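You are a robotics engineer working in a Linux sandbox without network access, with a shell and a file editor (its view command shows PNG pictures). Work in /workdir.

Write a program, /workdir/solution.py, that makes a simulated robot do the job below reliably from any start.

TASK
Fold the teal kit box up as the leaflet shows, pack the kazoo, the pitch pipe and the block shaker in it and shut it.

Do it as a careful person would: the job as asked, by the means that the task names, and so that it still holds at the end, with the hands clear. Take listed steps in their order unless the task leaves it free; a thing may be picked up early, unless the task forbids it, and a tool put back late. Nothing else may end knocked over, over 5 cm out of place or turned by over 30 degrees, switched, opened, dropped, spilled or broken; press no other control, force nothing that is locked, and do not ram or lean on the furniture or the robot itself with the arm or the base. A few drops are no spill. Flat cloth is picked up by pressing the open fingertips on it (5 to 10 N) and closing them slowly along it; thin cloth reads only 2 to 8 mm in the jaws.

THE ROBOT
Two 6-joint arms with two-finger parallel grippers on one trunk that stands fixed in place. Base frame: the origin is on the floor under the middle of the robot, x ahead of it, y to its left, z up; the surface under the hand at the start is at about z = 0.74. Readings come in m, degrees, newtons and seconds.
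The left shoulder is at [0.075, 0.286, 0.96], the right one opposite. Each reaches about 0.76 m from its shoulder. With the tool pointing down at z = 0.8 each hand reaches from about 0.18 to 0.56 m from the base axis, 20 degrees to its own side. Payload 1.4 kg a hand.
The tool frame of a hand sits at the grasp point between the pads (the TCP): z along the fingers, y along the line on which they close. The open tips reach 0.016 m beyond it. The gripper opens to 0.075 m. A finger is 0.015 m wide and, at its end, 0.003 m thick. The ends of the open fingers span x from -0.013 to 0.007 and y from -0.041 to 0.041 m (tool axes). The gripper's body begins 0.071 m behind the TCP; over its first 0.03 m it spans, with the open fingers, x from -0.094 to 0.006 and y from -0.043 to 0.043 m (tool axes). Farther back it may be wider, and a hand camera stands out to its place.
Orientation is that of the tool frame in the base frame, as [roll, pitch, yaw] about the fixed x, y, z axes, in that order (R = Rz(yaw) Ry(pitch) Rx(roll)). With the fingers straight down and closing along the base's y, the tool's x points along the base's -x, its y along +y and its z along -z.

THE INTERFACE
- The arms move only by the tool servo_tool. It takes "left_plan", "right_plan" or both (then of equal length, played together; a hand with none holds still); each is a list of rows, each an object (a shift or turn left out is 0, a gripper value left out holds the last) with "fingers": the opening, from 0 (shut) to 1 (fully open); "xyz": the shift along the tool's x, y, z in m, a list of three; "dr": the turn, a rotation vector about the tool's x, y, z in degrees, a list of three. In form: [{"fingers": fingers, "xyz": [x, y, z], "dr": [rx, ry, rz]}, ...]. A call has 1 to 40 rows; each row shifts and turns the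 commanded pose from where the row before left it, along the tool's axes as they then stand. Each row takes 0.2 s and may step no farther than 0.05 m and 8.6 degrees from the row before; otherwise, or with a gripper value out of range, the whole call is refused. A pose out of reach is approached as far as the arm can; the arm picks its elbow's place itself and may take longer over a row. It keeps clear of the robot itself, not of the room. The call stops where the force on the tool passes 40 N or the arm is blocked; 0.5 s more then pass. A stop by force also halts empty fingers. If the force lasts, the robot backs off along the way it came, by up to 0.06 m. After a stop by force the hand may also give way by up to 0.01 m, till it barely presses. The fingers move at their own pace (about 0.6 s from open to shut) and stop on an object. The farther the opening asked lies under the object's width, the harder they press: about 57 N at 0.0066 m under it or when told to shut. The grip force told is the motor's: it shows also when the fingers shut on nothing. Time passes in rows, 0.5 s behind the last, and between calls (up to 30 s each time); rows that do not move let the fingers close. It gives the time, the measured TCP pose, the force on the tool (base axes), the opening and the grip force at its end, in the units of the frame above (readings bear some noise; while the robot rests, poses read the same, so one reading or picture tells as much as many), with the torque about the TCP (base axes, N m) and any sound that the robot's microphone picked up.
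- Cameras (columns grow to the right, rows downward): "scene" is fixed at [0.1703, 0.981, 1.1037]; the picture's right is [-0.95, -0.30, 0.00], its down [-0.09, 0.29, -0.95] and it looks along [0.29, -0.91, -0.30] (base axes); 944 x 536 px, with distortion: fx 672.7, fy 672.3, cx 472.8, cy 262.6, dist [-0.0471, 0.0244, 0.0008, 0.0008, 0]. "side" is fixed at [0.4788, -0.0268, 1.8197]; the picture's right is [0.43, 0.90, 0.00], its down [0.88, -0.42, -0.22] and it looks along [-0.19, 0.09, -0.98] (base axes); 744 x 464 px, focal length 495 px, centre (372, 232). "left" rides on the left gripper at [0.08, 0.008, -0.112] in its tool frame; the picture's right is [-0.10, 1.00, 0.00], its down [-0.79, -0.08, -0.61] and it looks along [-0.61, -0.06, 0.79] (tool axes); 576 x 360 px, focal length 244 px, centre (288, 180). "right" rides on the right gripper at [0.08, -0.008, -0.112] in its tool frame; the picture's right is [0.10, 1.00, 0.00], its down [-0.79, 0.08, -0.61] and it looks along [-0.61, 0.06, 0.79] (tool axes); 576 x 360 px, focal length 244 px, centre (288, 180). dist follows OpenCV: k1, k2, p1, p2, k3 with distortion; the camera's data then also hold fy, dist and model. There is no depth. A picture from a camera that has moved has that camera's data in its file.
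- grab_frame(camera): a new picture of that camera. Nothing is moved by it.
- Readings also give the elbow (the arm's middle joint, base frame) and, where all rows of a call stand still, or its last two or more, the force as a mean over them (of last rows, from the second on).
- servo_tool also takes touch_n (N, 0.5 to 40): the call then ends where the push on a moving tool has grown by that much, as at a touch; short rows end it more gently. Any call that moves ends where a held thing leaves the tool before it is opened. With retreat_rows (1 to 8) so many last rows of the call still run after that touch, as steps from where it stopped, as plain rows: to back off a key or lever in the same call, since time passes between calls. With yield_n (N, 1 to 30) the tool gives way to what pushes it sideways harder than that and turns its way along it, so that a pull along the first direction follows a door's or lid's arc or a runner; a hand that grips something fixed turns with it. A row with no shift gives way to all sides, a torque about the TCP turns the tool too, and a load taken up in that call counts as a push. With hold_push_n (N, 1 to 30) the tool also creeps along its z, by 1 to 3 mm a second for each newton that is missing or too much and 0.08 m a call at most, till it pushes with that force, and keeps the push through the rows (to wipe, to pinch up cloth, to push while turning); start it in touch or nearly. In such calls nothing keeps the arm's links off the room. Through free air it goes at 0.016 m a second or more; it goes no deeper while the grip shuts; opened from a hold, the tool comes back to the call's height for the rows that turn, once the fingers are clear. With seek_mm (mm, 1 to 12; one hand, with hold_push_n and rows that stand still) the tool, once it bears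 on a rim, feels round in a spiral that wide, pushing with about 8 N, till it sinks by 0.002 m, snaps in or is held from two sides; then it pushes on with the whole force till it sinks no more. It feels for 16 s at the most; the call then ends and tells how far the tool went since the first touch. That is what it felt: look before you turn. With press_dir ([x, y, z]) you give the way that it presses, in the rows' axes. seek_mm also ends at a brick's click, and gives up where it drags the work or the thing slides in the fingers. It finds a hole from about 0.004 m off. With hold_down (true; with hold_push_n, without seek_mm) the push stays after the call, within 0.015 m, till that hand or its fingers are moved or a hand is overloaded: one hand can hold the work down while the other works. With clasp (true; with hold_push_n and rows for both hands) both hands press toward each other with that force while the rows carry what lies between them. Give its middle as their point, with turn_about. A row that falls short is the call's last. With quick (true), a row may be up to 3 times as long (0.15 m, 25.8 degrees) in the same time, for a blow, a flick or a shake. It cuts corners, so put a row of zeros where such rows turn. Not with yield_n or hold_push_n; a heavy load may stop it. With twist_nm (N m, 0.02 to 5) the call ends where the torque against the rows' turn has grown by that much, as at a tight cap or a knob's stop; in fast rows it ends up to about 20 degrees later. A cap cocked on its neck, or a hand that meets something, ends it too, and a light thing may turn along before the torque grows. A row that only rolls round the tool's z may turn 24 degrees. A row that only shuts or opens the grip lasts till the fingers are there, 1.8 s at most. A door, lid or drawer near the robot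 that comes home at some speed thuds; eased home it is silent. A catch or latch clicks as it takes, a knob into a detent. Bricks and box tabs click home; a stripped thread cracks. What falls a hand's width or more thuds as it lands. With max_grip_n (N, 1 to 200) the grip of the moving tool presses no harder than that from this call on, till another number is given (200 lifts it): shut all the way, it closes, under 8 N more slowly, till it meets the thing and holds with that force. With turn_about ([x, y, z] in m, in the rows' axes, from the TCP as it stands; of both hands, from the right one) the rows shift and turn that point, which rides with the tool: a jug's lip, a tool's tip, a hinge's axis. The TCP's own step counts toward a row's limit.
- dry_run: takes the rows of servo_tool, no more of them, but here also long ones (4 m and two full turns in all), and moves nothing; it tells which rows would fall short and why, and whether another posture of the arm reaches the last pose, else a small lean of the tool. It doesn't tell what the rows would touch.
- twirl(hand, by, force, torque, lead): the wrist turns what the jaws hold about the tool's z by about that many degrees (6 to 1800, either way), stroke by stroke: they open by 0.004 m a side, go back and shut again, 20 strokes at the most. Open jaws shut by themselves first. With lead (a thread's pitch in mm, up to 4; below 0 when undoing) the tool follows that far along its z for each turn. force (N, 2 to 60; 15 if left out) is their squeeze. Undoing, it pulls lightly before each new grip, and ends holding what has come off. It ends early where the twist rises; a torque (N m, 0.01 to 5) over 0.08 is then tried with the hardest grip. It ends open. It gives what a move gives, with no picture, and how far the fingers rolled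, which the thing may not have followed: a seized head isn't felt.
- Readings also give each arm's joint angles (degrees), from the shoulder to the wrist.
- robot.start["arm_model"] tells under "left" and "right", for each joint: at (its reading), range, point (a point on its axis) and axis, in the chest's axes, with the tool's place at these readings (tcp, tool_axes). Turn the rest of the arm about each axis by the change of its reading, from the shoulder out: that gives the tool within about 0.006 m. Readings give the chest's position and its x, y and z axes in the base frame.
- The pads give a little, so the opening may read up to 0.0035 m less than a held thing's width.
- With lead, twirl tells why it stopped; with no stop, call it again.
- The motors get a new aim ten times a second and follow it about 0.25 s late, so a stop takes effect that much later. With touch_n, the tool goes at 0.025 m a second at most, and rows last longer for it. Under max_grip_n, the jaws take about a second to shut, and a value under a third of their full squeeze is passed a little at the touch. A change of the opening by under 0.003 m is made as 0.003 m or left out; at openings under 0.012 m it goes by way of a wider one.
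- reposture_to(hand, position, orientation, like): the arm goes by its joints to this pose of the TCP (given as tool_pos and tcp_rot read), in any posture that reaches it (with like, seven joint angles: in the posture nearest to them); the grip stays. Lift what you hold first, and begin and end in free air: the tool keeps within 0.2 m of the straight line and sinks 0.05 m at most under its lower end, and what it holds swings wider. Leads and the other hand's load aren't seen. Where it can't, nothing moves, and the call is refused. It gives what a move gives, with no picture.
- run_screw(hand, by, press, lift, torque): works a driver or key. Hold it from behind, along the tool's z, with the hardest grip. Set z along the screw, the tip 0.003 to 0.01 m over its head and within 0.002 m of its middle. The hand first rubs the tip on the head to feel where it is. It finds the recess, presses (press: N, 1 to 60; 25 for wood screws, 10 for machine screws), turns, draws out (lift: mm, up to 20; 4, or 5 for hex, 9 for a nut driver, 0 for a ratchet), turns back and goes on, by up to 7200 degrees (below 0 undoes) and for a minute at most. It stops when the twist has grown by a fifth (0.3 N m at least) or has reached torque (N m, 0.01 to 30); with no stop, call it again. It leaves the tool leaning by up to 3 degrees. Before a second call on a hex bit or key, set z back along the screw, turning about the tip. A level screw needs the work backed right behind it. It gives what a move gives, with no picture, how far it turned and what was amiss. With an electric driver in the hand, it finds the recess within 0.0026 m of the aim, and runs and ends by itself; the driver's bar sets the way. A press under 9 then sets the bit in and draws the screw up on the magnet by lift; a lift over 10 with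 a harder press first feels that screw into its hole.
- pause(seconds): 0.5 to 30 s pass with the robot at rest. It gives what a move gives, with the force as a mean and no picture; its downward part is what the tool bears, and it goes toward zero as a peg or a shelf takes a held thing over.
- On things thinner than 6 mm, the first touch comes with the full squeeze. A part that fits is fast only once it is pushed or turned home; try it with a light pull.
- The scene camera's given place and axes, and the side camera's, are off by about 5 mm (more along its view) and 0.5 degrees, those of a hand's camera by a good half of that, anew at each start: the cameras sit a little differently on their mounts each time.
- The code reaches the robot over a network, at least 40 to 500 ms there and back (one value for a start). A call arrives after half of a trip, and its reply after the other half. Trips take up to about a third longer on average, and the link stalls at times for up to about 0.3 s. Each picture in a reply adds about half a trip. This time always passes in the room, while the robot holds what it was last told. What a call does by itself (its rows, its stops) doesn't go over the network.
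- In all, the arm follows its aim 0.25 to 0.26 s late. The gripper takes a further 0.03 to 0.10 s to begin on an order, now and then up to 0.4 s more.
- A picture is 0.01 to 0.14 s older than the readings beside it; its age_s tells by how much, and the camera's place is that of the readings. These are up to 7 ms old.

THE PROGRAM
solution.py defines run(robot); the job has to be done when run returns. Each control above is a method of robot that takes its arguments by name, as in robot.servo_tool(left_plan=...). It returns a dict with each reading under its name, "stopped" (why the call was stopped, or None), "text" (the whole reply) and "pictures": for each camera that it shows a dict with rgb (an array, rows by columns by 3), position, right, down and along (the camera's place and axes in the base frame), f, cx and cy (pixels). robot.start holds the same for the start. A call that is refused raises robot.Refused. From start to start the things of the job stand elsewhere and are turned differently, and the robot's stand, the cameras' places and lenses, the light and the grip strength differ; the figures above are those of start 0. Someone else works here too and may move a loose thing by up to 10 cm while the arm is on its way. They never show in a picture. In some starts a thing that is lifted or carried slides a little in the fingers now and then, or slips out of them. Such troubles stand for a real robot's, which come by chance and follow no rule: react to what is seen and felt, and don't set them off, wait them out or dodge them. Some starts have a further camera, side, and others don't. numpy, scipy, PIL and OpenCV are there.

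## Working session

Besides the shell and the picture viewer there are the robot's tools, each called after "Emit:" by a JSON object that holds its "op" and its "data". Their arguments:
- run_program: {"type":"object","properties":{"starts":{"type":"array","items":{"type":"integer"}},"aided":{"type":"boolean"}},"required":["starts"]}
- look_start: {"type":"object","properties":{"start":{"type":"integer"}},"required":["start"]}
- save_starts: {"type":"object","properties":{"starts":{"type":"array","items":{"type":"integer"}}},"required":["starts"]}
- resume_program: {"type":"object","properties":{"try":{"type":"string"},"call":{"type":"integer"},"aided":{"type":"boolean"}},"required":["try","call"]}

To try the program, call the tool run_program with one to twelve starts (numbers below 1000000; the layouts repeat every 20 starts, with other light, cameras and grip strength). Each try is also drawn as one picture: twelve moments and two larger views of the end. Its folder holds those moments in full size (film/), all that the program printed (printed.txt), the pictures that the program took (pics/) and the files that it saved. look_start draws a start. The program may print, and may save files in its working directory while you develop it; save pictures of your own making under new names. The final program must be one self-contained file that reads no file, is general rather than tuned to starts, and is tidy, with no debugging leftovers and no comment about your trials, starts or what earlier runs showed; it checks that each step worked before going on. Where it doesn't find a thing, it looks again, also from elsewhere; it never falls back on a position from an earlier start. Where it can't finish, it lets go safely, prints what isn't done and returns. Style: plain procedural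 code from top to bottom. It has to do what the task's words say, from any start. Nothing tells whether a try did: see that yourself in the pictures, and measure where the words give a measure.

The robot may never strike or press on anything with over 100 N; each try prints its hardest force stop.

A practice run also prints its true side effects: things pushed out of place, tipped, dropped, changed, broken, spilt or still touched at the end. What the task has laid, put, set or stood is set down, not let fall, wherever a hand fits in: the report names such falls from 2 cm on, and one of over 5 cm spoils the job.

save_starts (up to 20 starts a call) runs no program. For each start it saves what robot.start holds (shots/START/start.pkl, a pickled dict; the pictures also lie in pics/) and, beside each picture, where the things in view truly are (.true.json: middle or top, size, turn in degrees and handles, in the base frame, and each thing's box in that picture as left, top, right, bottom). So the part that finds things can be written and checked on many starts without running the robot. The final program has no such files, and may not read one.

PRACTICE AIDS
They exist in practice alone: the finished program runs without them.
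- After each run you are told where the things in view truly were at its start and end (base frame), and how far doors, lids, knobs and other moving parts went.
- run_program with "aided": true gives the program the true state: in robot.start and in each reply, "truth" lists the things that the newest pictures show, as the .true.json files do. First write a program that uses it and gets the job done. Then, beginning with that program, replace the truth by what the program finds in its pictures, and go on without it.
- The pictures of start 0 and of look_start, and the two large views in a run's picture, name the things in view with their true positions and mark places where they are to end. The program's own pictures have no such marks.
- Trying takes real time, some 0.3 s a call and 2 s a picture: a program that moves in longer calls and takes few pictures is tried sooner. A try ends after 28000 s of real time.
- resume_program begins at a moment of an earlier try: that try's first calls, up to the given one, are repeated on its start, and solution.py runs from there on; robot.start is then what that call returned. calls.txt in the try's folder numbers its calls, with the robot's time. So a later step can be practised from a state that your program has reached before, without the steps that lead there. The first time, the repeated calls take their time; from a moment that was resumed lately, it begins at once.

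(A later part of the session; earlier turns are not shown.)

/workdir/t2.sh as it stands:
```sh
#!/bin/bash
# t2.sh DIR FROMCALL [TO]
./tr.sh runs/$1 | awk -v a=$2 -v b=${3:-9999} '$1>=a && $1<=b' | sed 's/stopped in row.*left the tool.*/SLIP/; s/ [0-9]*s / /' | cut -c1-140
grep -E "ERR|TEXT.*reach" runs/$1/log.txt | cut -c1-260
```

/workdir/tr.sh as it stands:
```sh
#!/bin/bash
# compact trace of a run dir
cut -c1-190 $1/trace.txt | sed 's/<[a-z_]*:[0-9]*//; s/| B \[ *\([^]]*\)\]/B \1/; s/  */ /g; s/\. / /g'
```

```bash
cd /workdir && cat src/c_find.py | head -80; ./t2.sh 098_start13 255 330
```

```text
# ---------------------------------------------------------------- finding things

# Length and width of each instrument, and the heights between which its colour shows, in mm.
ITEMS = {'pitch pipe': (52, 52, (16, 18)), 'kazoo': (108, 22, (0, 13)), 'block shaker': (70, 34, (0, 30))}
SHAPES = {**ITEMS, 'kazoo cap': (21, 21, (16, 24))}


def from_above(picture, layer, centre, half, step, height):
    """A picture's layer redrawn on a level plane (mm), rows along x and columns along y; 0 where it isn't seen."""
    ticks = np.arange(-half, half + 1, step)
    x, y = np.meshgrid(centre[0] + ticks, centre[1] + ticks, indexing='ij')
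    points = np.stack([x, y, np.full(x.shape, height)], -1) * MM + TABLE_Z * UP
    p, R = camera_pose(picture)
    pixels = project(picture, p, R, points).astype(np.float32)
    return cv2.remap(layer * picture['usable'], pixels, None, cv2.INTER_LINEAR) * ((points - p) @ R[:, 2] > 0.03)


def match_shape(pictures, layers, outlines, yaws, centre, half, step, height):
    """Score (1 at best), x, y and yaw at which a flat shape covers the layers' evidence and its surroundings don't."""
    total = sum(from_above(picture, layer, centre, half, step, height) for picture, layer in zip(pictures, layers))
    seen = sum(from_above(picture, 1, centre, half, step, height) for picture in pictures)
    evidence = (total / np.maximum(seen, 1)).astype(np.float32)
    size = max(np.linalg.norm(outline, axis=1).max() for outline in outlines)
    band = int(np.ceil((8 + size / 20) / step))
    radius = int(size / step) + band + 2
    best = (-1, 0, 0, 0)
    for yaw in yaws:
        shape = np.zeros((2 * radius + 1, 2 * radius + 1), np.float32)
        for outline in outlines:
            corners = (outline @ turn([0, 0, yaw])[:2, :2].T)[:, ::-1] / step + radius
            cv2.fillPoly(shape, [np.round(corners * 16).astype(np.int32)], 1, shift=4)
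        ring = cv2.dilate(shape, cv2.getStructuringElement(cv2.MORPH_ELLIPSE, (2 * band + 1, 2 * band + 1))) - shape
        inside, around = (cv2.filter2D(evidence, -1, part / part.sum(), borderType=cv2.BORDER_CONSTANT) for part in (shape, ring))
        scores = np.minimum(inside, -around) / 2 + (inside - around) / 4
        row, column = np.unravel_index(scores.argmax(), scores.shape)
        best = max(best, (scores.max(), centre[0] - half + row * step, centre[1] - half + column * step, yaw))
    return best


def find_box(pictures):
    """Search the whole table for the box's outline; put the estimate there, and tell if it was found."""
    outlines = [on_panel(name, np.c_[panel[3], np.zeros(len(panel[3]))])[:, :2] for name, panel in PANELS.items()]
    score, *place = match_shape(pictures, [picture['teal'] for picture in pictures], outlines,
                                range(-60, 61, 3), (400, 100), 600, 5, CARD)
    if score > 0.3:
        S['est'][BOX] = place
        box_may_have_moved(15, 4)
    return score > 0.3


def look(hand, waypoint, *creases):
    """Look at the box from a waypoint, or failing that from places near it; measure its place and these creases."""
    side = 1 if hand == 'left' else -1
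    for shift in ((0, 0, 0), (-10, 25, 50), (-20, -25, 100), (-30, 60, 20)):
        p = waypoint[0] + np.array(shift) * [1, side, 1] * MM
        try:
            travel(hand, (p, leant(hand, [p], waypoint[1]), 75, NO_PUSH))
        except Failed:
            continue
        picture = grab(hand)
        if S['mounted'].count(hand) < 2 and learn_mount(picture):
            S['mounted'].append(hand)
        box_may_have_moved(3, 1)
        known = S['est'].copy(), S['cov'].copy()
        if fit_box(picture, creases) or (find_box([picture]) and fit_box(picture, creases)):
            return picture
        S['est'], S['cov'] = known
    raise Failed('the box does not look as it should')


def look_over_box():
    look('left', at((-10, 70, 140), aim(0)))


def hues(picture):
    """Logarithms of red over green and of green over blue, and the latter's value for the table's wood."""
    logs = np.log(cv2.GaussianBlur(picture['rgb'].astype(np.float32), (0, 0), 0.8) + 8)
    red, yellow = logs[..., 0] - logs[..., 1], logs[..., 1] - logs[..., 2]
255 travel:227 | B 354 54 -1 | r[ -15.5 -160 65.4] g45.4/0 F[-0 0 2.] 
256 pull_front_wall:1107 | B 354 54 -1 | r[ -18 -143.2 12.9] g45.4/0 F[-1 -2 2.] 
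257 settle:302 | B 354 54 -1 | r[ -17.6 -143.3 12 ] g45.4/0 F[-2 -1 1.] 
258 settle:302 | B 354 54 -1 | r[ -15.2 -141.6 14.7] g45.4/0 F[ 2 -1 -1.] 
259 close_on:310 | WT1 IW70 B 353 55 -1 | r[ -13 -142.8 15.7] g2.2/32 F[ 1 -1 -0.] 
260 close_on:310 | B 353 55 -1 | r[ -13 -142.8 15.7] g2.2/32 F[ 0 -1 1.] 
261 pull_front_wall:1111 | nS79 FW75 nFE86 WT-2 IW15 BW2 fFE89 B 352 67 -2 | r[-17.7 -83.7 73.2] g2.2/32 F[-3 -8 -1.] 
262 pull_front_wall:1112 | FW76 IW14 B 352 67 -2 
263 pull_front_wall:1114 | FW43 nFE83 WT-0 IW42 fFE87 B 353 66 -1 | r[ -11.9 -119.7 106.5] g45.1/0 F[-1 -0 -3.] 
264 roll_inner_wall:1152 | B 353 66 -1 | r[ -45.5 -168.2 60 ] g56.3/0 F[0 1 2.] 
265 roll_inner_wall:1153 | FW64 WT4 IW65 fFE88 B 353 66 -1 | r[-46.4 -95.4 52.3] g71.0/0 F[ 1 -2 3.] 
266 insist:256 | FW66 WT6 IW86 BW1 B 353 67 -1 | r[-47 -82.1 41.3] g64.3/0 F[-1 -2 3.] 
267 insist:256 | FW70 nFE92 WT8 IW96 BW0 B 353 67 -1 | r[-46.8 -74.6 34 ] g56.3/2 F[-4 -3 6.] 
268 insist:256 | nS83 FW75 nFE98 IW100 fFE89 B 353 67 -1 | r[-46.7 -68.8 30.6] g52.8/2 F[-2 -1 7.] 
269 insist:256 | nS90 nFE92 WT10 IW113 fFE90 B 353 67 -1 | r[-47 -67.9 26.6] g42.2/3 F[-2 -2 7.] 
270 insist:256 | FW78 nFE90 WT5 IW120 fS90 B 353 67 -1 | r[-47.1 -64.6 28.5] g33.0/6 F[-2 -2 10.] 
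271 insist:256 | FW81 WT1 IW125 fFE89 B 353 67 -1 | r[-47.5 -64.4 30.4] g30.1/23 F[-1 -1 12.] 
272 insist:256 | FW91 WT10 IW141 fFE90 B 353 67 -1 | r[-46.7 -67 26.4] g16.6/18 F[-5 -3 6.] 
273 insist:256 | WT15 IW139 B 353 67 -1 | r[-47.9 -70.2 28.4] g16.0/10 F[-4 -1 4.] 
274 insist:256 | B 353 67 -1 | r[-47.9 -69.9 27.3] g16.0/10 F[-3 -0 7.] 
275 insist:256 | WT15 B 353 67 -1 | r[-49 -69.8 26.4] g16.0/10 F[ 1 2 10.] 
276 insist:256 | WT19 IW137 B 353 67 -1 | r[-50 -68.5 24.8] g15.7/8 F[ 4 2 15.] 
277 close_on:310 | WT28 IW134 B 353 67 -1 | r[-50.6 -69.6 23.9] g13.4/17 F[ 3 1 16.] 
278 close_on:310 | WT36 IW131 B 353 67 -1 | r[-50.6 -70.2 22.9] g12.2/17 F[ 3 2 15.] 
279 close_on:310 | WT40 IW129 B 353 67 -1 | r[-50.6 -70.7 22.3] g11.5/18 F[ 2 0 15.] 
280 insist:256 | nS89 WT31 IW128 B 353 67 -1 | r[-51.9 -68.1 20.6] g21.4/1 F[-0 -1 2.] stopped in row 2 (right hand): the force on the tool 
281 insist:256 | FW90 B 353 67 -1 | l[77.8 46.3 2.9] g2.6/30 F[ 1 1 12.] 
283 insist:256 | nS88 FW88 WT25 IW118 B 353 67 -1 | r[-52.3 -68.5 21.1] g41.6/1 F[-1 -1 2.] 
284 insist:256 | nS80 FW52 nFE83 WT17 IW82 fFE87 B 353 67 -1 | r[-52.5 -69.5 114.1] g41.6/0 F[-0 -1 -2.] 
285 travel:227 | B 353 67 -1 | r[ -20.1 -471.4 246.3] g0.0/41 F[ 3 -0 3.] 
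286 insist:256 | fS75 B 351 67 -1 | l[84.6 44.6 4.9] g22.4/0 F[-2 0 1.] 
287 insist:256 | B 350 67 -1 | l[ 78.4 49.2 117.1] g22.4/0 F[-2 1 -2.] 
288 travel:227 | B 350 67 -1 | l[-46.7 369.3 241.6] g0.0/38 F[3 1 2.] 
290 travel:227 | B 350 67 -1 | r[ -16 -159.1 116.1] g74.9/0 F[-1 -0 2.] 
292 travel:227 | B 350 67 -1 | l[91.9 38 76.8] g35.8/0 F[-3 2 1.] 
293 hold_side:1125 | B 350 67 -1 | l[95 35.9 49.9] g35.8/0 F[-1 1 2.] 
294 settle:302 | B 350 67 -1 | l[95.2 36.4 49.5] g35.8/0 F[ 1 -1 2.] 
295 hold_side:1127 | fS80 B 348 67 -2 | l[83.1 36.2 13.5] g8.3/1 F[ 4 -1 0.] 
296 close_on:310 | fS90 B 351 66 -1 | l[81.3 36.3 13.3] g2.2/32 F[ 3 -1 0.] 
297 close_on:310 | B 351 66 -1 | l[81.3 36.3 13.3] g2.2/33 F[ 4 0 -0.] 
298 hold_side:1130 | B 351 66 -1 | l[80.4 37.5 11.4] g2.2/33 F[ 1 2 12.] 
299 roll_inner_wall:1152 | B 351 66 -1 | r[ -49.7 -167.2 57.6] g56.0/0 F[ 0 -0 2.] 
300 roll_inner_wall:1153 | B 351 66 -1 | r[-49.6 -93.9 50.3] g71.0/0 F[ 0 -0 2.] 
301 insist:256 | B 351 66 -1 | r[-53.5 -85.8 33.5] g64.0/0 F[-2 -2 0.] 
302 insist:256 | FW45 IW92 B 351 66 -1 | r[-52.7 -81.7 20.3] g56.0/0 F[-1 -2 1.] 
303 insist:256 | FW41 nFE82 WT18 IW95 B 351 66 -1 | r[-52.8 -81.7 15.6] g51.8/0 F[-2 -2 3.] 
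304 insist:256 | nS81 nFE88 WT14 IW104 B 351 66 -1 | r[-53.1 -81.8 13.2] g44.2/16 F[-2 -3 4.] 
305 insist:256 | nS84 FW48 nFE99 WT13 IW106 B 351 66 -1 | r[-53.7 -81.3 11.4] g43.8/25 F[-3 -2 5.] 
306 insist:256 | nS89 FW57 nFE106 WT15 B 351 66 -1 | r[-53.6 -81.4 10.4] g43.8/24 F[-3 -2 2.] 
307 insist:256 | nS92 FW69 nFE111 WT14 fFE88 B 351 66 -1 | r[-53.8 -79.6 11.8] g43.8/25 F[-2 -4 -0.] 
309 insist:256 | nS80 FW56 nFE83 IW82 fFE88 B 351 66 -1 | r[-50.6 -80.8 13 ] g63.7/0 F[-2 -2 0.] 
311 insist:256 | FW52 B 351 66 -1 | r[-50.1 -81.8 118.2] g63.7/0 F[-1 -3 -0.] 
312 travel:227 | B 351 66 -1 | r[ -21.2 -480.9 239.1] g0.0/40 F[ 3 -2 2.] 
313 insist:256 | fS77 fFE87 B 349 65 -1 | l[79.1 39.4 9.5] g22.4/0 F[-0 -0 -1.] 
314 insist:256 | fS75 B 349 65 -1 | l[ 82 39 117.2] g22.4/0 F[ 3 0 -1.] 
315 travel:227 | B 349 65 -1 | l[-41.4 358.2 238.6] g0.0/38 F[2 1 0.] 
317 travel:227 | B 349 65 -1 | r[ -16 -159.8 117.1] g74.9/0 F[ 0 -1 1.] 
319 travel:227 | B 349 65 -1 | l[92.6 37.7 78.7] g35.8/0 F[-5 2 0.] 
320 hold_side:1125 | B 349 65 -1 | l[94.1 36.2 48.5] g35.8/0 F[-4 1 2.] 
321 hold_side:1127 | fS80 B 345 66 -2 | l[81.5 35.7 12.3] g8.0/0 F[ 3 0 -1.] 
322 close_on:310 | fS90 B 350 65 -2 | l[81.4 35.6 12.3] g2.2/33 F[ 3 -0 1.] 
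323 close_on:310 | B 350 64 -2 | l[81.4 35.6 12.3] g2.2/32 F[ 2 0 -0.] 
324 hold_side:1130 | B 349 64 -2 | l[80.5 37.5 10.7] g2.2/33 F[ 0 -0 10.] 
325 roll_inner_wall:1152 | B 349 64 -2 | r[ -49 -168.9 59.2] g56.0/0 F[-1 -0 2.] 
326 roll_inner_wall:1153 | B 349 64 -2 | r[-50 -95.6 50.1] g71.0/0 F[ 1 -1 2.] 
327 insist:256 | B 349 64 -2 | r[-53.2 -86 34.1] g64.0/0 F[-1 -1 1.] 
328 insist:256 | FW45 WT17 IW89 B 349 64 -2 | r[-53.4 -83.5 21.5] g56.0/0 F[-2 -1 0.] 
329 insist:256 | FW41 IW94 B 349 64 -2 | r[-53.5 -83.3 15.6] g51.8/0 F[-1 -2 6.] 
330 insist:256 | FW38 nFE85 WT15 IW102 B 349 64 -2 | r[-53.7 -84 11.7] g44.2/20 F[-2 -3 3.] 
```

```bash
cd /workdir && for s in 1 4 9 11 14 15 17 18 19; do echo "# $s"; a=$(grep -n "roll_inner_wall:1153" runs/098_start$s/trace.txt | head -1 | cut -d: -f2 | cut -d' ' -f1); ./t2.sh 098_start$s $((a-2)) $((a+45)) | awk '{print} /click/{c++} /travel/{exit}' | sed -E 's/ B [-0-9. ]*\|/ |/; s/insist:256/i/; s/close_on:310/c/' | cut -c1-110 ; done 2>&1 | head -230
```

```text
# 1
325 pull_front_wall:1114 | IW34 WT0 FW52 nFE84 fFE87 | r[ -12.1 -120.1 103.7] g45.0/0 F[ 0 0 -2.] 
326 roll_inner_wall:1152 | | r[ -48.4 -168.9 60.3] g56.2/0 F[0 0 3.] 
327 roll_inner_wall:1153 | IW50 WT3 FW80 nFE87 fFE89 | r[-47.5 -96 49.8] g71.0/0 F[-1 -2 3.] 
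328 i | IW70 WT5 FW84 nFE88 | r[-47.5 -82.9 40.9] g64.2/1 F[-1 -1 3.] 
329 i | IW88 WT7 FW88 nFE94 | r[-47.4 -76.3 32 ] g56.4/1 F[-2 -2 5.] 
330 i | IW90 nS80 WT8 FW91 nFE98 fFE90 | r[-47.3 -73 29.8] g52.5/1 F[-2 -2 7.] 
331 i | IW108 nS82 WT10 nFE91 | r[-47.4 -70.9 23.5] g42.4/1 F[-1 -2 6.] 
332 i | IW115 nS84 WT17 nFE90 | r[-48.2 -70.9 23.3] g31.7/4 F[ 1 -1 1.] stopped in row 7 (right hand): the hel
333 i | IW117 WT16 | l[81.8 39.6 11.4] g2.3/35 F[ 2 1 12.] 
334 i | IW119 | r[-47.6 -72.4 21 ] g31.2/2 F[-0 0 4.] 
335 i | IW123 nS87 WT34 | r[-47.9 -75.9 15.6] g21.1/2 F[ 0 -0 0.] SLIP
336 i | | l[81.8 40.2 11.4] g2.3/35 F[ 0 -0 12.] 
337 i | IW124 | r[-46.6 -77.3 15 ] g21.1/2 F[3 3 2.] 
338 i | WT44 | r[-48.6 -79.3 14.4] g15.3/4 F[-1 -1 2.] 
339 i | | r[-49.2 -81.7 17.1] g15.3/4 F[-3 -1 1.] 
340 i | nS87 | r[-49.5 -81.8 16.6] g15.1/3 F[-3 -2 4.] 
341 i | WT45 | r[-51 -80.9 14.9] g15.1/3 F[-1 1 2.] SLIP
342 i | IW123 | l[81.6 39.3 11.4] g2.3/34 F[ 2 1 13.] 
343 i | | r[-51.3 -80.5 14.7] g15.1/2 F[1 0 1.] SLIP
344 i | | l[81.7 39.6 11.2] g2.3/35 F[-1 -0 12.] 
345 i | WT46 | r[-51.3 -80.6 13.9] g15.1/3 F[0 1 1.] SLIP
346 i | | l[81.8 39.7 11.2] g2.3/35 F[-0 -0 11.] 
347 i | | r[-51.5 -81.3 13 ] g15.1/2 F[2 2 5.] 
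348 i | | r[-51.8 -81.4 12.1] g15.1/2 F[ 0 1 10.] 
349 c | WT53 | r[-52.1 -83.6 11.1] g9.9/16 F[ 1 1 10.] 
350 c | IW122 WT58 | r[-52.3 -84.2 10.7] g8.6/27 F[ 2 1 11.] 
351 c | | r[-52.3 -84.2 10.7] g8.6/27 F[ 1 1 10.] 
352 i | IW118 WT59 | r[-52.3 -84.6 10.6] g12.5/0 F[ 0 0 12.] 
353 i | IW114 WT64 | r[-52.2 -85 9.7] g12.5/1 F[ 0 1 13.] 
354 c | WT66 | r[-52.2 -84.7 9.5] g8.6/24 F[-1 0 15.] 
355 c | | r[-52.2 -84.7 9.5] g8.6/25 F[-0 1 14.] 
356 i | IW106 nS88 WT73 | r[-52.1 -85.7 8.7] g12.7/0 F[ 0 1 14.] 
357 i | IW99 WT80 | r[-52.3 -85.5 7.5] g12.7/0 F[-2 -1 18.] heard: click, click 
358 c | WT82 FW90 | r[-52.7 -84.7 8 ] g8.8/30 F[ 2 1 18.] 
359 c | | r[-52.7 -84.7 8 ] g8.8/29 F[ 3 2 17.] 
360 i | FW90 | r[-52.3 -86.2 7.8] g12.7/0 F[ 1 0 17.] 
361 i | IW97 FW89 | r[-49.2 -86.7 11.8] g29.9/0 F[ 4 2 -1.] 
362 i | | r[-46.1 -85.5 96.6] g29.9/0 F[-2 -1 -2.] 
363 travel:227 | | r[ -20.8 -464.6 242.3] g0.0/43 F[ 3 -1 2.] 
# 4
333 pull_front_wall:1114 | BW0 nFE83 FW51 IW34 WT0 fFE87 | r[ -14.3 -119.1 104.2] g45.2/0 F[ 0 0 -3.] 
334 roll_inner_wall:1152 | | r[ -48.7 -168.9 57.8] g56.0/0 F[-1 1 2.] 
335 roll_inner_wall:1153 | nFE86 FW78 IW52 WT3 fFE89 | r[-48.2 -96 50.5] g71.2/0 F[ 2 -2 2.] 
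336 i | nFE87 FW82 IW74 WT5 | r[-47.9 -82.9 40.8] g64.0/1 F[-1 -2 3.] 
337 i | nFE95 FW87 IW86 WT7 | r[-47.4 -74.9 33.2] g56.4/2 F[-2 -2 5.] 
338 i | nS80 nFE100 FW91 IW88 WT8 fFE91 | r[-47.3 -71.2 30.8] g52.8/2 F[-1 -1 7.] 
339 i | nS83 nFE91 IW115 WT11 fFE90 | r[-47.8 -71.3 21.5] g40.0/1 F[-1 -1 5.] 
340 i | nS84 IW119 WT16 | r[-47.7 -70.6 22 ] g31.6/4 F[-0 -2 1.] SLIP
341 i | IW120 WT15 | l[79.9 38.3 10 ] g2.4/36 F[ 0 0 10.] 
342 i | nFE90 FW90 IW122 | r[-47.8 -71.9 20 ] g31.2/1 F[2 2 3.] 
343 i | nS87 FW90 IW125 WT32 | r[-47.6 -75 16.7] g20.4/5 F[ 0 -1 0.] stopped in row 7 (right hand): the held t
344 i | | l[80.2 38.5 9.7] g2.4/36 F[-0 -0 10.] 
345 i | | r[-47.4 -76.3 15.9] g20.0/4 F[ 0 -1 4.] 
346 i | IW123 WT44 | r[-47.5 -78.2 15.1] g15.2/4 F[-1 -0 -0.] SLIP
347 i | nS87 | l[80 38.3 10 ] g2.4/35 F[ 1 1 11.] 
348 i | | r[-47.5 -79.5 14.7] g15.2/4 F[-3 -3 2.] 
349 i | | r[-48.3 -80.5 17.7] g14.8/3 F[-3 -1 1.] 
350 i | | r[-49.1 -80.4 16.6] g14.8/2 F[-2 -1 6.] 
351 i | WT46 | r[-50.6 -80.5 13.5] g14.8/3 F[0 3 8.] 
352 i | IW122 WT47 | r[-50.8 -80.8 12.4] g14.8/2 F[ 0 2 13.] 
353 c | IW124 WT53 | r[-51.1 -83 12.2] g10.0/20 F[ 3 1 12.] 
354 c | IW121 WT57 | r[-51.3 -83.2 11.7] g9.2/17 F[ 0 1 14.] 
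355 c | IW120 WT59 | r[-51 -83.5 11.7] g9.2/15 F[ 3 3 16.] 
356 i | IW117 WT61 | r[-51.1 -84.6 11.3] g12.8/1 F[-0 1 14.] 
357 i | nS88 IW109 WT69 | r[-51.4 -84 9.9] g12.8/0 F[-1 -1 20.] 
358 c | FW90 IW108 WT73 | r[-51.4 -83.8 9.8] g8.8/26 F[-2 1 19.] 
359 c | | r[-51.4 -83.8 9.8] g8.8/26 F[-2 -0 20.] 
360 i | IW99 WT81 | r[-51.3 -84.7 9 ] g12.8/1 F[ 1 2 20.] heard: click, click 
361 i | FW90 | r[-51.9 -89.5 13 ] g30.0/0 F[3 1 2.] 
362 i | FW89 | r[-46.9 -85.1 97.6] g30.0/0 F[-2 -3 -2.] 
363 travel:227 | | r[ -20.7 -470.9 240.5] g0.0/44 F[ 2 -0 1.] 
# 9
303 pull_front_wall:1114 | IW32 WT1 nFE87 FW51 fFE87 | r[ -13.6 -119.2 105.1] g44.6/0 F[-0 0 -2.] 
304 roll_inner_wall:1152 | | r[ -48.2 -168.8 59.2] g55.8/0 F[-0 -0 1.] 
305 roll_inner_wall:1153 | IW46 WT3 nFE88 FW83 fFE89 | r[-49.6 -95.2 51.4] g70.6/0 F[ 2 -1 1.] 
306 i | IW63 WT6 nFE89 FW88 | r[-49.3 -81.3 42.4] g63.7/1 F[-2 -1 4.] 
307 i | IW87 WT9 nFE91 FW91 fFE90 | r[-48.9 -75.9 31.4] g56.2/1 F[-2 -2 4.] 
308 i | nS81 IW99 WT11 | r[-49.1 -75.7 25.8] g52.2/1 F[-1 -1 6.] 
309 i | nS82 IW105 WT12 | r[-49.3 -69 24.5] g42.1/1 F[ 0 -2 6.] 
310 i | nS84 IW113 WT19 nFE90 FW90 | r[-49.6 -71.7 22.4] g32.8/5 F[-2 -3 9.] 
311 i | nS87 IW122 WT37 | r[-49.5 -76 17 ] g19.4/4 F[ 0 -0 0.] SLIP
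312 i | | l[80 40.5 9.4] g2.2/33 F[-0 1 9.] 
313 i | WT34 | r[-47.5 -77.4 16.4] g22.3/1 F[-0 2 3.] 
314 i | IW124 WT44 FW90 | r[-49.2 -78.8 15 ] g14.8/4 F[ 1 -0 0.] SLIP
315 i | | l[80.4 41.6 9.1] g2.2/33 F[-1 0 14.] 
316 i | WT45 | r[-49.3 -79.5 14.9] g14.8/4 F[-2 -2 2.] 
317 i | nS88 | r[-49.8 -81.7 17.5] g14.8/4 F[-4 -1 2.] 
318 i | WT46 | r[-51.3 -81.2 15.9] g14.8/3 F[-3 -2 6.] 
319 i | IW122 WT47 | r[-51.5 -81.9 14 ] g14.4/2 F[-2 -0 8.] 
320 i | IW121 WT50 | r[-51.8 -82.5 13.6] g14.4/1 F[-3 0 14.] 
321 c | IW123 WT54 | r[-52.1 -84.6 13.2] g9.4/22 F[-1 -1 13.] 
322 c | IW121 WT58 | r[-52 -85 12.7] g9.0/19 F[-1 0 15.] 
323 i | IW116 WT61 | r[-52.1 -85.6 12.8] g13.0/0 F[-2 -1 15.] 
324 i | nS88 IW108 WT69 | r[-52.1 -85 11.7] g13.0/0 F[ 0 1 19.] 
325 c | WT73 | r[-52.3 -85.3 11.5] g9.0/19 F[ 1 1 19.] 
326 c | | r[-52.3 -85.3 11.5] g9.0/19 F[ 2 2 19.] 
327 i | IW98 WT81 | r[-52.1 -86 10.2] g13.0/0 F[-0 2 20.] heard: click, click 
328 i | | r[-52.8 -89.8 13.9] g29.9/0 F[-1 -1 3.] 
329 i | FW89 | r[-46.6 -85.1 98.9] g30.2/0 F[-0 -1 -1.] 
330 travel:227 | | r[ -32.4 -474 241 ] g0.0/40 F[ 3 -0 2.] 
# 11
310 pull_front_wall:1114 | FW49 nFE86 WT-0 BW0 IW37 fFE87 | r[ -14 -119.3 103.8] g44.7/0 F[-0 0 -2.] 
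311 roll_inner_wall:1152 | | r[ -47.8 -168.5 59.5] g55.6/0 F[2 1 0.] 
312 roll_inner_wall:1153 | FW74 WT3 IW57 fFE89 | r[-47.4 -95.1 50.3] g70.7/0 F[-0 -2 1.] 
313 i | FW76 WT5 IW77 | r[-47.1 -82.9 39.7] g63.7/1 F[-2 -2 3.] 
314 i | FW79 nFE91 WT7 IW92 | r[-46.9 -76.2 31.7] g55.9/1 F[-1 -2 4.] 
315 i | nS81 FW84 nFE97 IW96 | r[-46.9 -71.5 28.4] g52.3/2 F[-0 -2 5.] 
316 i | nS87 FW86 nFE89 WT9 IW120 | r[-47.4 -72.7 19.6] g42.1/1 F[-1 -1 5.] 
317 i | nS88 FW89 IW132 fFE90 | r[-47.5 -72.6 15.5] g31.6/1 F[0 0 4.] 
318 i | nS89 FW90 nFE90 WT19 IW135 | r[-48.2 -74.8 15.1] g21.3/4 F[-1 -2 4.] 
319 i | WT36 IW130 | r[-48.7 -77.5 15.2] g15.7/7 F[-3 -3 1.] 
320 i | WT37 IW129 | r[-49 -79.8 18.5] g15.3/6 F[-4 -1 -1.] 
321 i | | r[-49.3 -79.7 18 ] g15.3/6 F[-1 -0 5.] 
322 i | WT39 IW128 | r[-51.4 -79.4 15.5] g15.3/5 F[-2 -1 9.] 
323 i | WT40 | r[-51.3 -78.5 16.7] g15.1/4 F[-1 1 2.] SLIP
324 i | | l[80.3 39.5 10.6] g2.3/33 F[ 0 0 12.] 
325 i | WT41 IW127 | r[-51.9 -79.5 14.5] g15.1/4 F[ 5 2 12.] 
326 c | nS90 WT46 | r[-51.7 -80.6 13.7] g11.8/18 F[ 2 2 13.] 
327 c | WT52 fS91 IW124 | r[-51.7 -81.6 13.3] g10.0/19 F[ 2 1 12.] 
328 c | WT57 IW122 | r[-51.6 -82 12.5] g8.5/33 F[ 5 3 13.] 
329 i | WT58 IW119 | r[-51.6 -82.6 12.1] g12.5/0 F[ 2 1 13.] 
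330 i | nS88 WT67 IW110 | r[-51.6 -82.3 10.5] g12.6/1 F[ 2 3 17.] 
331 c | WT70 | r[-51.6 -82.5 10.1] g8.8/28 F[-1 -1 17.] 
332 c | | r[-51.7 -82.5 10.1] g8.7/27 F[-1 -0 16.] 
333 i | WT77 IW102 | r[-51.8 -83.4 9.3] g12.7/0 F[ 1 0 14.] 
334 i | WT80 IW99 | r[-52.1 -83.7 8.4] g12.7/0 F[ 1 1 19.] heard: click, click 
335 c | FW90 WT81 | r[-51.9 -82.7 8.1] g8.8/33 F[ 1 1 19.] 
336 c | | r[-51.9 -82.7 8.1] g8.8/33 F[ 0 1 19.] 
337 i | nS89 FW90 IW99 | r[-52 -84.6 7.6] g12.7/0 F[ 2 1 20.] 
338 i | FW89 IW98 | r[-49.6 -87.5 10.7] g29.8/0 F[ 1 0 -1.] 
339 i | | r[-47.2 -85.4 95.6] g29.8/0 F[ 1 -0 -1.] 
340 travel:227 | | r[ -31 -471.9 241 ] g0.0/46 F[ 3 -1 1.] 
# 14
364 pull_front_wall:1114 | nFE88 FW52 WT1 fFE87 IW32 | r[ -15.6 -119.8 104.9] g45.1/0 F[-4 -1 -1.] 
365 roll_inner_wall:1152 | | r[ -49 -168.5 59.3] g56.0/0 F[-1 0 2.] 
366 roll_inner_wall:1153 | FW83 WT3 fFE89 IW44 | r[-50.2 -96.5 51.1] g71.1/0 F[-1 -2 2.] 
367 i | FW87 WT6 IW64 | r[-50.6 -83 42.6] g64.0/0 F[-1 -2 4.] 
368 i | nFE95 FW90 WT8 fFE90 IW78 | r[-51 -75.8 35.3] g56.3/2 F[-3 -3 7.] 
369 i | nS79 WT9 fFE92 IW86 | r[-52.2 -74.5 31.9] g52.5/1 F[-2 -4 8.] 
370 i | nS82 nFE91 WT12 IW105 | r[-52.4 -72.5 26.3] g43.0/1 F[-2 -4 7.] 
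371 i | nS83 WT17 fFE90 IW112 | r[-51.8 -70.5 27.2] g32.9/3 F[-0 -1 1.] stopped in row 6 (right hand): the hel
372 i | nFE90 FW90 WT14 IW117 | l[80.6 39.4 10 ] g2.4/32 F[ 1 0 13.] 
373 i | nS84 WT15 IW120 | r[-51.8 -72.9 19.6] g33.3/2 F[-1 -1 6.] 
374 i | nS87 WT36 IW122 | r[-51.8 -75.8 17 ] g21.0/2 F[0 0 1.] SLIP
375 i | | l[80.5 39.3 10 ] g2.4/32 F[-2 1 12.] 
376 i | IW123 | r[-50.5 -78.1 15.5] g21.0/2 F[-1 1 4.] 
377 i | FW90 WT46 | r[-51.3 -78.9 15.1] g14.3/5 F[-0 -1 0.] SLIP
378 i | | l[80.1 38.6 9.9] g2.4/32 F[-0 -0 12.] 
379 i | WT47 | r[-51.5 -79.9 15 ] g14.3/3 F[-3 -4 2.] 
380 i | nS88 | r[-37.5 -80.2 14.1] g14.3/4 F[-2 -2 1.] 
381 i | | r[-38.7 -79.2 13 ] g14.3/3 F[-1 -1 5.] 
382 i | WT48 | r[-40.2 -79 10.7] g14.0/2 F[ 0 -1 8.] 
383 i | | r[-40.5 -79 9.6] g14.0/2 F[-1 -2 14.] 
384 c | WT51 | r[-40.4 -80.7 9.6] g10.9/17 F[-1 -2 14.] 
385 c | WT55 | r[-40.5 -81.3 9.6] g9.5/21 F[-0 0 15.] 
386 c | WT57 IW121 | r[-40.5 -81.4 9.5] g9.5/20 F[-0 1 15.] 
387 i | WT53 IW120 | r[-41.1 -79.6 10.3] g12.6/1 F[ 1 1 14.] 
388 i | | r[-41.7 -79.4 9.3] g12.6/1 F[-1 -2 19.] 
389 c | WT55 IW122 | r[-41.5 -80.7 9.2] g9.5/24 F[-1 -1 18.] 
390 c | WT57 IW121 | r[-41.5 -80.8 9.2] g9.1/22 F[-1 -0 19.] 
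391 i | WT54 IW120 | r[-42 -79.6 9.8] g12.3/0 F[ 2 0 20.] 
392 i | | r[-44.2 -80.4 8.6] g12.3/0 F[ 3 -0 21.] 
393 c | WT55 IW122 | r[-44 -81.3 8.5] g9.5/20 F[ 2 1 20.] 
394 c | WT57 IW121 | r[-44 -81.3 8.5] g9.5/20 F[ 2 1 23.] 
395 i | WT55 IW120 | r[-43.6 -80 9.3] g12.3/1 F[ 2 -1 22.] 
396 i | | r[-44.9 -80.7 8.3] g12.3/0 F[ 1 0 22.] 
397 c | WT56 IW122 | r[-44.9 -81.3 8.5] g9.5/20 F[ 2 2 22.] 
398 c | WT57 | r[-44.9 -81.3 8.5] g9.5/19 F[ 2 -0 24.] 
399 i | WT55 IW120 | r[-44.8 -81.4 8.7] g12.3/0 F[ 2 -0 24.] 
400 i | | r[-45.1 -80.6 8.6] g12.3/0 F[ 3 -0 25.] 
401 c | WT56 IW122 | r[-44.7 -81.6 8.4] g9.1/26 F[ 1 1 25.] 
402 c | WT57 | r[-44.6 -81.8 8.3] g9.1/25 F[ 1 0 25.] 
403 i | WT55 IW120 | r[-45.1 -81.6 8.9] g12.9/0 F[-1 -0 26.] 
404 i | | r[-45.2 -81.5 8.8] g12.9/0 F[ 1 -0 26.] 
405 c | IW121 | r[-45.3 -81 8.8] g9.5/16 F[ 3 1 24.] 
406 c | WT56 | r[-45.3 -81.2 8.7] g9.5/17 F[ 2 2 24.] 
407 i | IW120 | r[-45.8 -81.5 8.9] g12.9/0 F[ 2 -0 25.] 
409 i | FW89 WT48 IW110 | r[-45.5 -80.6 16.2] g32.9/1 F[ 0 -0 1.] 
411 i | nS80 nFE87 FW52 WT32 fFE87 IW73 | r[-47.7 -83.8 119 ] g32.9/0 F[-1 -0 -2.] 
   TEXT right hand out of reach, approached as far as the arm can: row 1 (row 1: the arm would meet the robot'
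   TEXT right hand out of reach, approached as far as the arm can: row 1 (row 1: the arm would meet the robot'
   TEXT right hand out of reach, approached as far as the arm can: row 1 (row 1: the arm would meet the robot'
   TEXT right hand out of reach, approached as far as the arm can: row 1 (row 1: the arm would meet the robot'
# 15
314 pull_front_wall:1114 | nFE86 FW50 WT0 IW34 fFE87 | r[ -14.8 -119.9 105.6] g45.2/0 F[-1 -0 -2.] 
315 roll_inner_wall:1152 | | r[ -47.8 -169.3 60.3] g56.2/0 F[1 1 1.] 
316 roll_inner_wall:1153 | nS78 FW79 WT3 IW49 fFE89 | r[-49 -96.6 50.8] g71.1/0 F[ 0 -2 3.] 
317 i | nFE88 FW84 WT6 IW69 | r[-48.8 -81.9 41.8] g64.2/0 F[-2 -2 2.] 
318 i | nFE92 FW86 WT8 IW87 | r[-48.7 -75.1 33.2] g56.2/1 F[-3 -2 6.] 
319 i | nS80 nFE98 FW91 IW89 fFE90 | r[-48.5 -71 30.6] g52.8/2 F[-2 -1 7.] 
320 i | nS82 nFE91 WT11 IW108 | r[-49 -70.6 25.5] g41.8/2 F[-2 -1 7.] 
321 i | nS83 WT14 IW114 | r[-49.3 -68.1 27.3] g31.5/4 F[-0 -1 2.] SLIP
322 i | WT13 IW115 | l[80.3 38.3 9.1] g2.3/34 F[ 2 0 11.] 
323 i | nS84 WT14 IW118 | r[-48.9 -69.7 23.2] g31.2/2 F[-2 -1 8.] 
324 i | nS87 nFE90 FW90 WT34 IW121 | r[-48.5 -73.1 19.1] g20.9/2 F[-0 0 0.] stopped in row 8 (right hand): the
325 i | | l[81.1 39.8 9.3] g2.3/34 F[ 1 1 13.] 
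326 i | IW123 | r[-46.9 -75.5 17 ] g20.9/1 F[-1 2 2.] 
327 i | FW90 WT44 | r[-48.2 -76.1 16.1] g15.2/4 F[ 1 -1 0.] SLIP
328 i | | l[81.2 39.5 9.1] g2.3/34 F[ 1 1 13.] 
329 i | | r[-48.2 -77.4 15.8] g15.2/4 F[0 1 1.] 
330 i | | r[-49 -78.2 17.2] g15.2/3 F[ 0 1 -0.] SLIP
331 i | | l[81.1 39.7 9.4] g2.3/34 F[ 3 -1 10.] 
332 i | | r[-49 -79 17.4] g15.2/2 F[-3 -1 1.] 
333 i | nS88 | r[-49.3 -79.1 16.9] g14.8/2 F[0 2 5.] 
334 i | WT46 | r[-50.6 -79.2 13.6] g14.8/2 F[-2 0 8.] 
335 i | WT46 IW122 | r[-51.1 -79.9 13 ] g14.8/3 F[-0 -0 14.] 
336 c | WT52 IW124 | r[-51.3 -81.3 12.3] g10.6/19 F[ 1 2 14.] 
337 c | WT57 IW122 | r[-51.1 -82 11.9] g8.7/24 F[ 1 2 15.] 
338 c | WT58 IW121 | r[-51.1 -82.1 11.8] g8.7/25 F[ 0 2 15.] 
339 i | WT60 IW117 | r[-51.6 -82.7 11.4] g12.9/0 F[-1 1 14.] 
340 i | nS88 WT69 IW108 | r[-51.9 -82.6 10.1] g12.9/0 F[-0 -0 18.] 
341 c | WT72 | r[-51.7 -82.3 9.9] g9.1/29 F[ 3 4 19.] 
342 c | FW90 | r[-51.8 -82.5 9.8] g8.7/29 F[ 2 3 18.] 
343 i | WT80 IW99 | r[-51.7 -83.3 9.1] g12.9/1 F[ 1 2 18.] heard: click, click 
344 i | FW90 | r[-51.8 -88.9 13 ] g30.0/0 F[ 0 -1 3.] 
345 i | FW89 | r[-47.7 -83.9 99.3] g30.0/0 F[-1 0 -2.] 
346 travel:227 | | r[ -30.4 -468.8 241.3] g0.0/42 F[ 3 -1 2.] 
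# 17
358 pull_front_wall:1114 | FW51 WT1 fFE87 IW32 nFE86 | r[ -14.3 -119.8 105.5] g44.9/0 F[-0 1 -2.] 
359 roll_inner_wall:1152 | | r[ -47.6 -168.5 59.4] g55.8/0 F[0 1 1.] 
360 roll_inner_wall:1153 | FW81 WT3 fFE89 nS77 IW45 nFE87 | r[-50.8 -95.7 52.1] g70.9/0 F[ 0 -2 4.] 
361 i | FW84 WT6 IW65 nFE88 | r[-50.3 -81.7 42.2] g64.0/1 F[-1 -1 4.] 
362 i | FW87 WT8 IW83 nFE93 | r[-50 -74.7 33.1] g56.1/1 F[-2 -1 5.] 
363 i | FW91 fFE90 nS79 IW86 nFE97 | r[-50 -71.3 30.7] g52.5/2 F[-3 -1 6.] 
364 i | WT10 nS81 IW104 nFE91 | r[-50.3 -67.6 27.9] g40.6/1 F[-0 -0 0.] stopped in row 5 (right hand): the hel
365 i | | l[80.3 39.3 9.3] g2.3/33 F[ 1 -0 11.] 
366 i | IW107 | r[-49.9 -70 24.6] g40.6/2 F[-0 1 3.] 
367 i | FW90 WT19 nS84 IW114 nFE90 | r[-50.6 -70.3 22.4] g32.3/3 F[-1 -1 1.] stopped in row 7 (right hand): th
368 i | IW114 | l[80.7 40.3 9.3] g2.3/33 F[-1 1 11.] 
```

```bash
cd /workdir && ./t2.sh 098_start13 236 262; grep -E "^  (23|24|25)[0-9] fit" runs/098_start13/log.txt; echo; ./t2.sh 098_start14 340 364 | head -40; grep -E "^  (33|34|35)[0-9] fit" runs/098_start14/log.txt; grep TEXT runs/098_start14/log.txt | grep reach | head -3
```

```text
236 travel:227 | B 370 136 -4 | r[-22.1 -16.9 74.1] g0.0/36 F[-4 -5 0.] 
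237 slide_once:936 | B 370 136 -4 | l[ 9.7 244.4 12 ] g0.0/38 F[0 0 1.] | r[-20.8 -12.8 14.2] g0.0/36 F[0 1 2.] 
238 slide_once:937 | B 370 136 -4 | l[ 9.7 245.2 -1 ] g0.0/38 F[2 1 8.] | r[-20.2 -13.1 1 ] g0.0/36 F[1 0 8.] 
239 slide_once:940 | B 356 60 -1 | l[-15.8 153 -0 ] g0.0/38 F[1 4 6.] | r[ -19.8 -102.3 1 ] g0.0/36 F[1 3 5.] 
240 slide_once:946 | B 356 57 -1 | l[-16.9 149.3 0.1] g0.0/38 F[2 4 4.] | r[ -20.2 -107 1.3] g0.0/36 F[3 5 6.] 
241 slide_once:949 | B 356 57 -1 | l[-16.6 148.3 74.8] g0.0/38 F[-1 1 -2.] | r[ -20.5 -106.1 75.5] g0.0/36 F[-1 0 -2.] 
242 travel:227 | B 356 57 -1 | r[ -38.2 -463.4 239.6] g0.0/36 F[2 0 2.] 
243 travel:227 | B 356 57 -1 | l[-10.1 69 139.5] g74.9/0 F[-4 2 -2.] 
245 travel:227 | B 356 57 -1 | l[-46.7 369.4 240.2] g0.0/41 F[4 2 2.] 
247 travel:227 | B 356 57 -1 | r[ -15.1 -159.1 98.6] g74.2/0 F[ 1 -1 1.] 
249 travel:227 | B 356 57 -1 | l[93.3 38.7 78.8] g35.8/0 F[-5 2 0.] 
250 hold_side:1125 | B 356 57 -1 | l[94.7 37.7 48 ] g35.8/0 F[ 2 -0 1.] 
251 hold_side:1127 | fS81 B 350 57 -2 | l[81 36 12.1] g7.7/0 F[ 3 -1 -1.] 
252 close_on:310 | fS90 nBE84 B 354 54 -1 | l[80.3 36 12.4] g2.2/33 F[ 2 -1 -0.] 
253 close_on:310 | B 354 54 -1 | l[80.3 36 12.4] g2.2/33 F[ 1 -0 0.] 
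254 hold_side:1130 | B 354 54 -1 | l[79 37.6 10.2] g2.2/32 F[-1 0 10.] 
255 travel:227 | B 354 54 -1 | r[ -15.5 -160 65.4] g45.4/0 F[-0 0 2.] 
256 pull_front_wall:1107 | B 354 54 -1 | r[ -18 -143.2 12.9] g45.4/0 F[-1 -2 2.] 
257 settle:302 | B 354 54 -1 | r[ -17.6 -143.3 12 ] g45.4/0 F[-2 -1 1.] 
258 settle:302 | B 354 54 -1 | r[ -15.2 -141.6 14.7] g45.4/0 F[ 2 -1 -1.] 
259 close_on:310 | WT1 IW70 B 353 55 -1 | r[ -13 -142.8 15.7] g2.2/32 F[ 1 -1 -0.] 
260 close_on:310 | B 353 55 -1 | r[ -13 -142.8 15.7] g2.2/32 F[ 0 -1 1.] 
261 pull_front_wall:1111 | nS79 FW75 nFE86 WT-2 IW15 BW2 fFE89 B 352 67 -2 | r[-17.7 -83.7 73.2] g2.2/32 F[-3 -8 -1.] 
262 pull_front_wall:1112 | FW76 IW14 B 352 67 -2 
  231 fit l ok 210/255 d[ 1. -2.  0.]  box [372. 130.  -5.] err [ 2. -6. -1.]
  244 fit l ok 192/251 d[ 3. -7. -0.]  box [356.  49.  -2.] err [-0. -8. -1.]
  248 fit r ok 184/221 d[-2. -1.  1.] IW71/69(n0) box [357.  50.  -2.] err [ 1. -7. -1.]

340 slide_once:937 | B 403 127 -9 | l[ 10.2 244.2 0.8] g0.0/37 F[-2 -2 9.] | r[-21.1 -17.2 1.2] g0.0/35 F[-1 -1 8.] 
341 slide_once:940 | B 378 55 -2 | l[-41.2 158 2.4] g0.0/37 F[4 6 7.] | r[ -37.9 -105.9 2.6] g0.0/35 F[1 2 7.] 
342 slide_once:946 | B 377 52 -1 | l[-45 154.2 2.4] g0.0/37 F[6 5 5.] | r[ -37.9 -109.9 2.4] g0.0/36 F[1 3 6.] 
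343 slide_once:946 | B 376 51 -1 | l[-46.7 152.5 2.5] g0.0/37 F[4 4 6.] | r[ -37.9 -111.4 2.4] g0.0/36 F[1 4 6.] 
344 slide_once:949 | B 376 51 -1 | l[-48.7 150.3 75.2] g0.0/37 F[ 1 1 -2.] | r[ -40.2 -110.6 76 ] g0.0/35 F[ 1 -1 -1.] 
345 travel:227 | B 376 51 -1 | r[ -36.3 -463.4 242.8] g0.0/35 F[-0 1 -1.] 
346 travel:227 | B 376 51 -1 | l[-10.9 69.3 140.5] g74.9/0 F[-2 2 -0.] 
348 travel:227 | B 376 51 -1 | l[-58.8 374 239.9] g0.0/36 F[2 1 0.] 
350 travel:227 | B 376 51 -1 | r[ -15.6 -161.6 96.1] g74.9/0 F[-2 -2 -0.] 
352 travel:227 | B 376 51 -1 | l[93.5 38.6 81.2] g36.0/0 F[-5 1 -0.] 
353 hold_side:1125 | B 376 51 -1 | l[95.5 37.3 50 ] g36.0/0 F[-1 0 1.] 
354 hold_side:1127 | fS80 B 361 53 -3 | l[82.7 36.7 13.6] g8.0/0 F[ 5 -0 0.] 
355 close_on:310 | fS89 B 364 51 -1 | l[81.4 36.7 13.5] g2.4/31 F[3 0 0.] 
356 close_on:310 | B 364 51 -1 | l[81.4 36.7 13.5] g2.4/32 F[ 4 -1 -1.] 
357 hold_side:1130 | B 364 51 -1 | l[80.6 38.1 10.5] g2.4/32 F[ 3 -0 9.] 
358 travel:227 | B 364 51 -1 | r[ -15 -158.4 65.8] g44.8/0 F[2 0 1.] 
359 pull_front_wall:1107 | B 364 51 -1 | r[ -16.3 -142.8 15.3] g44.8/0 F[-2 -1 2.] 
360 close_on:310 | IW72 B 364 51 -1 | r[ -17.5 -141.2 13.3] g2.4/31 F[-1 -1 2.] 
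361 close_on:310 | B 364 51 -1 | r[ -17.5 -141.2 13.3] g2.4/32 F[-2 -1 1.] 
362 pull_front_wall:1111 | nFE90 FW90 WT-2 fFE90 IW1 B 363 52 -2 | r[-18.1 -82.7 66.7] g2.4/32 F[-2 -7 0.] 
363 pull_front_wall:1112 | B 363 52 -2 
364 pull_front_wall:1114 | nFE88 FW52 WT1 fFE87 IW32 B 364 52 -2 | r[ -15.6 -119.8 104.9] g45.1/0 F[-4 -1 -1.] 
   TEXT right hand out of reach, approached as far as the arm can: row 1 (row 1: the arm would meet the robot's body; short by 0.006 m and 2.0 degrees) / stops so far: 1, the hardest at 40 N
   TEXT right hand out of reach, approached as far as the arm can: row 1 (row 1: the arm would meet the robot's body; short by 0.007 m and 1.0 degrees) / stops so far: 1, the hardest at 40 N
   TEXT right hand out of reach, approached as far as the arm can: row 1 (row 1: the arm would meet the robot's body; short by 0.007 m and 2.0 degrees) / stops so far: 1, the hardest at 40 N
   TEXT right hand out of reach, approached as far as the arm can: row 1 (row 1: the arm would meet the robot's body; short by 0.006 m and 2.0 degrees) / stops so far: 1, the hardest at 40 N
  332 fit l ok 116/178 d[ -1. -14.  -0.] IW71/69(n47) box [392. 123.  -9.] err [-11.  -4.  -0.]
  334 fit l ok 167/233 d[-1.  1. -0.]  box [392. 122.  -9.] err [-11.  -5.  -0.]
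  347 fit l ok 170/239 d[-4. -3. -0.]  box [363.  45.  -2.] err [-13.  -6.  -1.]
  351 fit r ok 112/161 d[18. -1.  1.] IW74/68(n8) box [351.  47.  -2.] err [-25.  -4.  -1.]
   TEXT right hand out of reach, approached as far as the arm can: row 1 (row 1: the arm would meet the robot's body; short by 0.006 m and 2.0 degrees) / stops so far: 1, the hardest at 40 N
   TEXT right hand out of reach, approached as far as the arm can: row 1 (row 1: the arm would meet the robot's body; short by 0.007 m and 1.0 degrees) / stops so far: 1, the hardest at 40 N
   TEXT right hand out of reach, approached as far as the arm can: row 1 (row 1: the arm would meet the robot's body; short by 0.007 m and 2.0 degrees) / stops so far: 1, the hardest at 40 N
```

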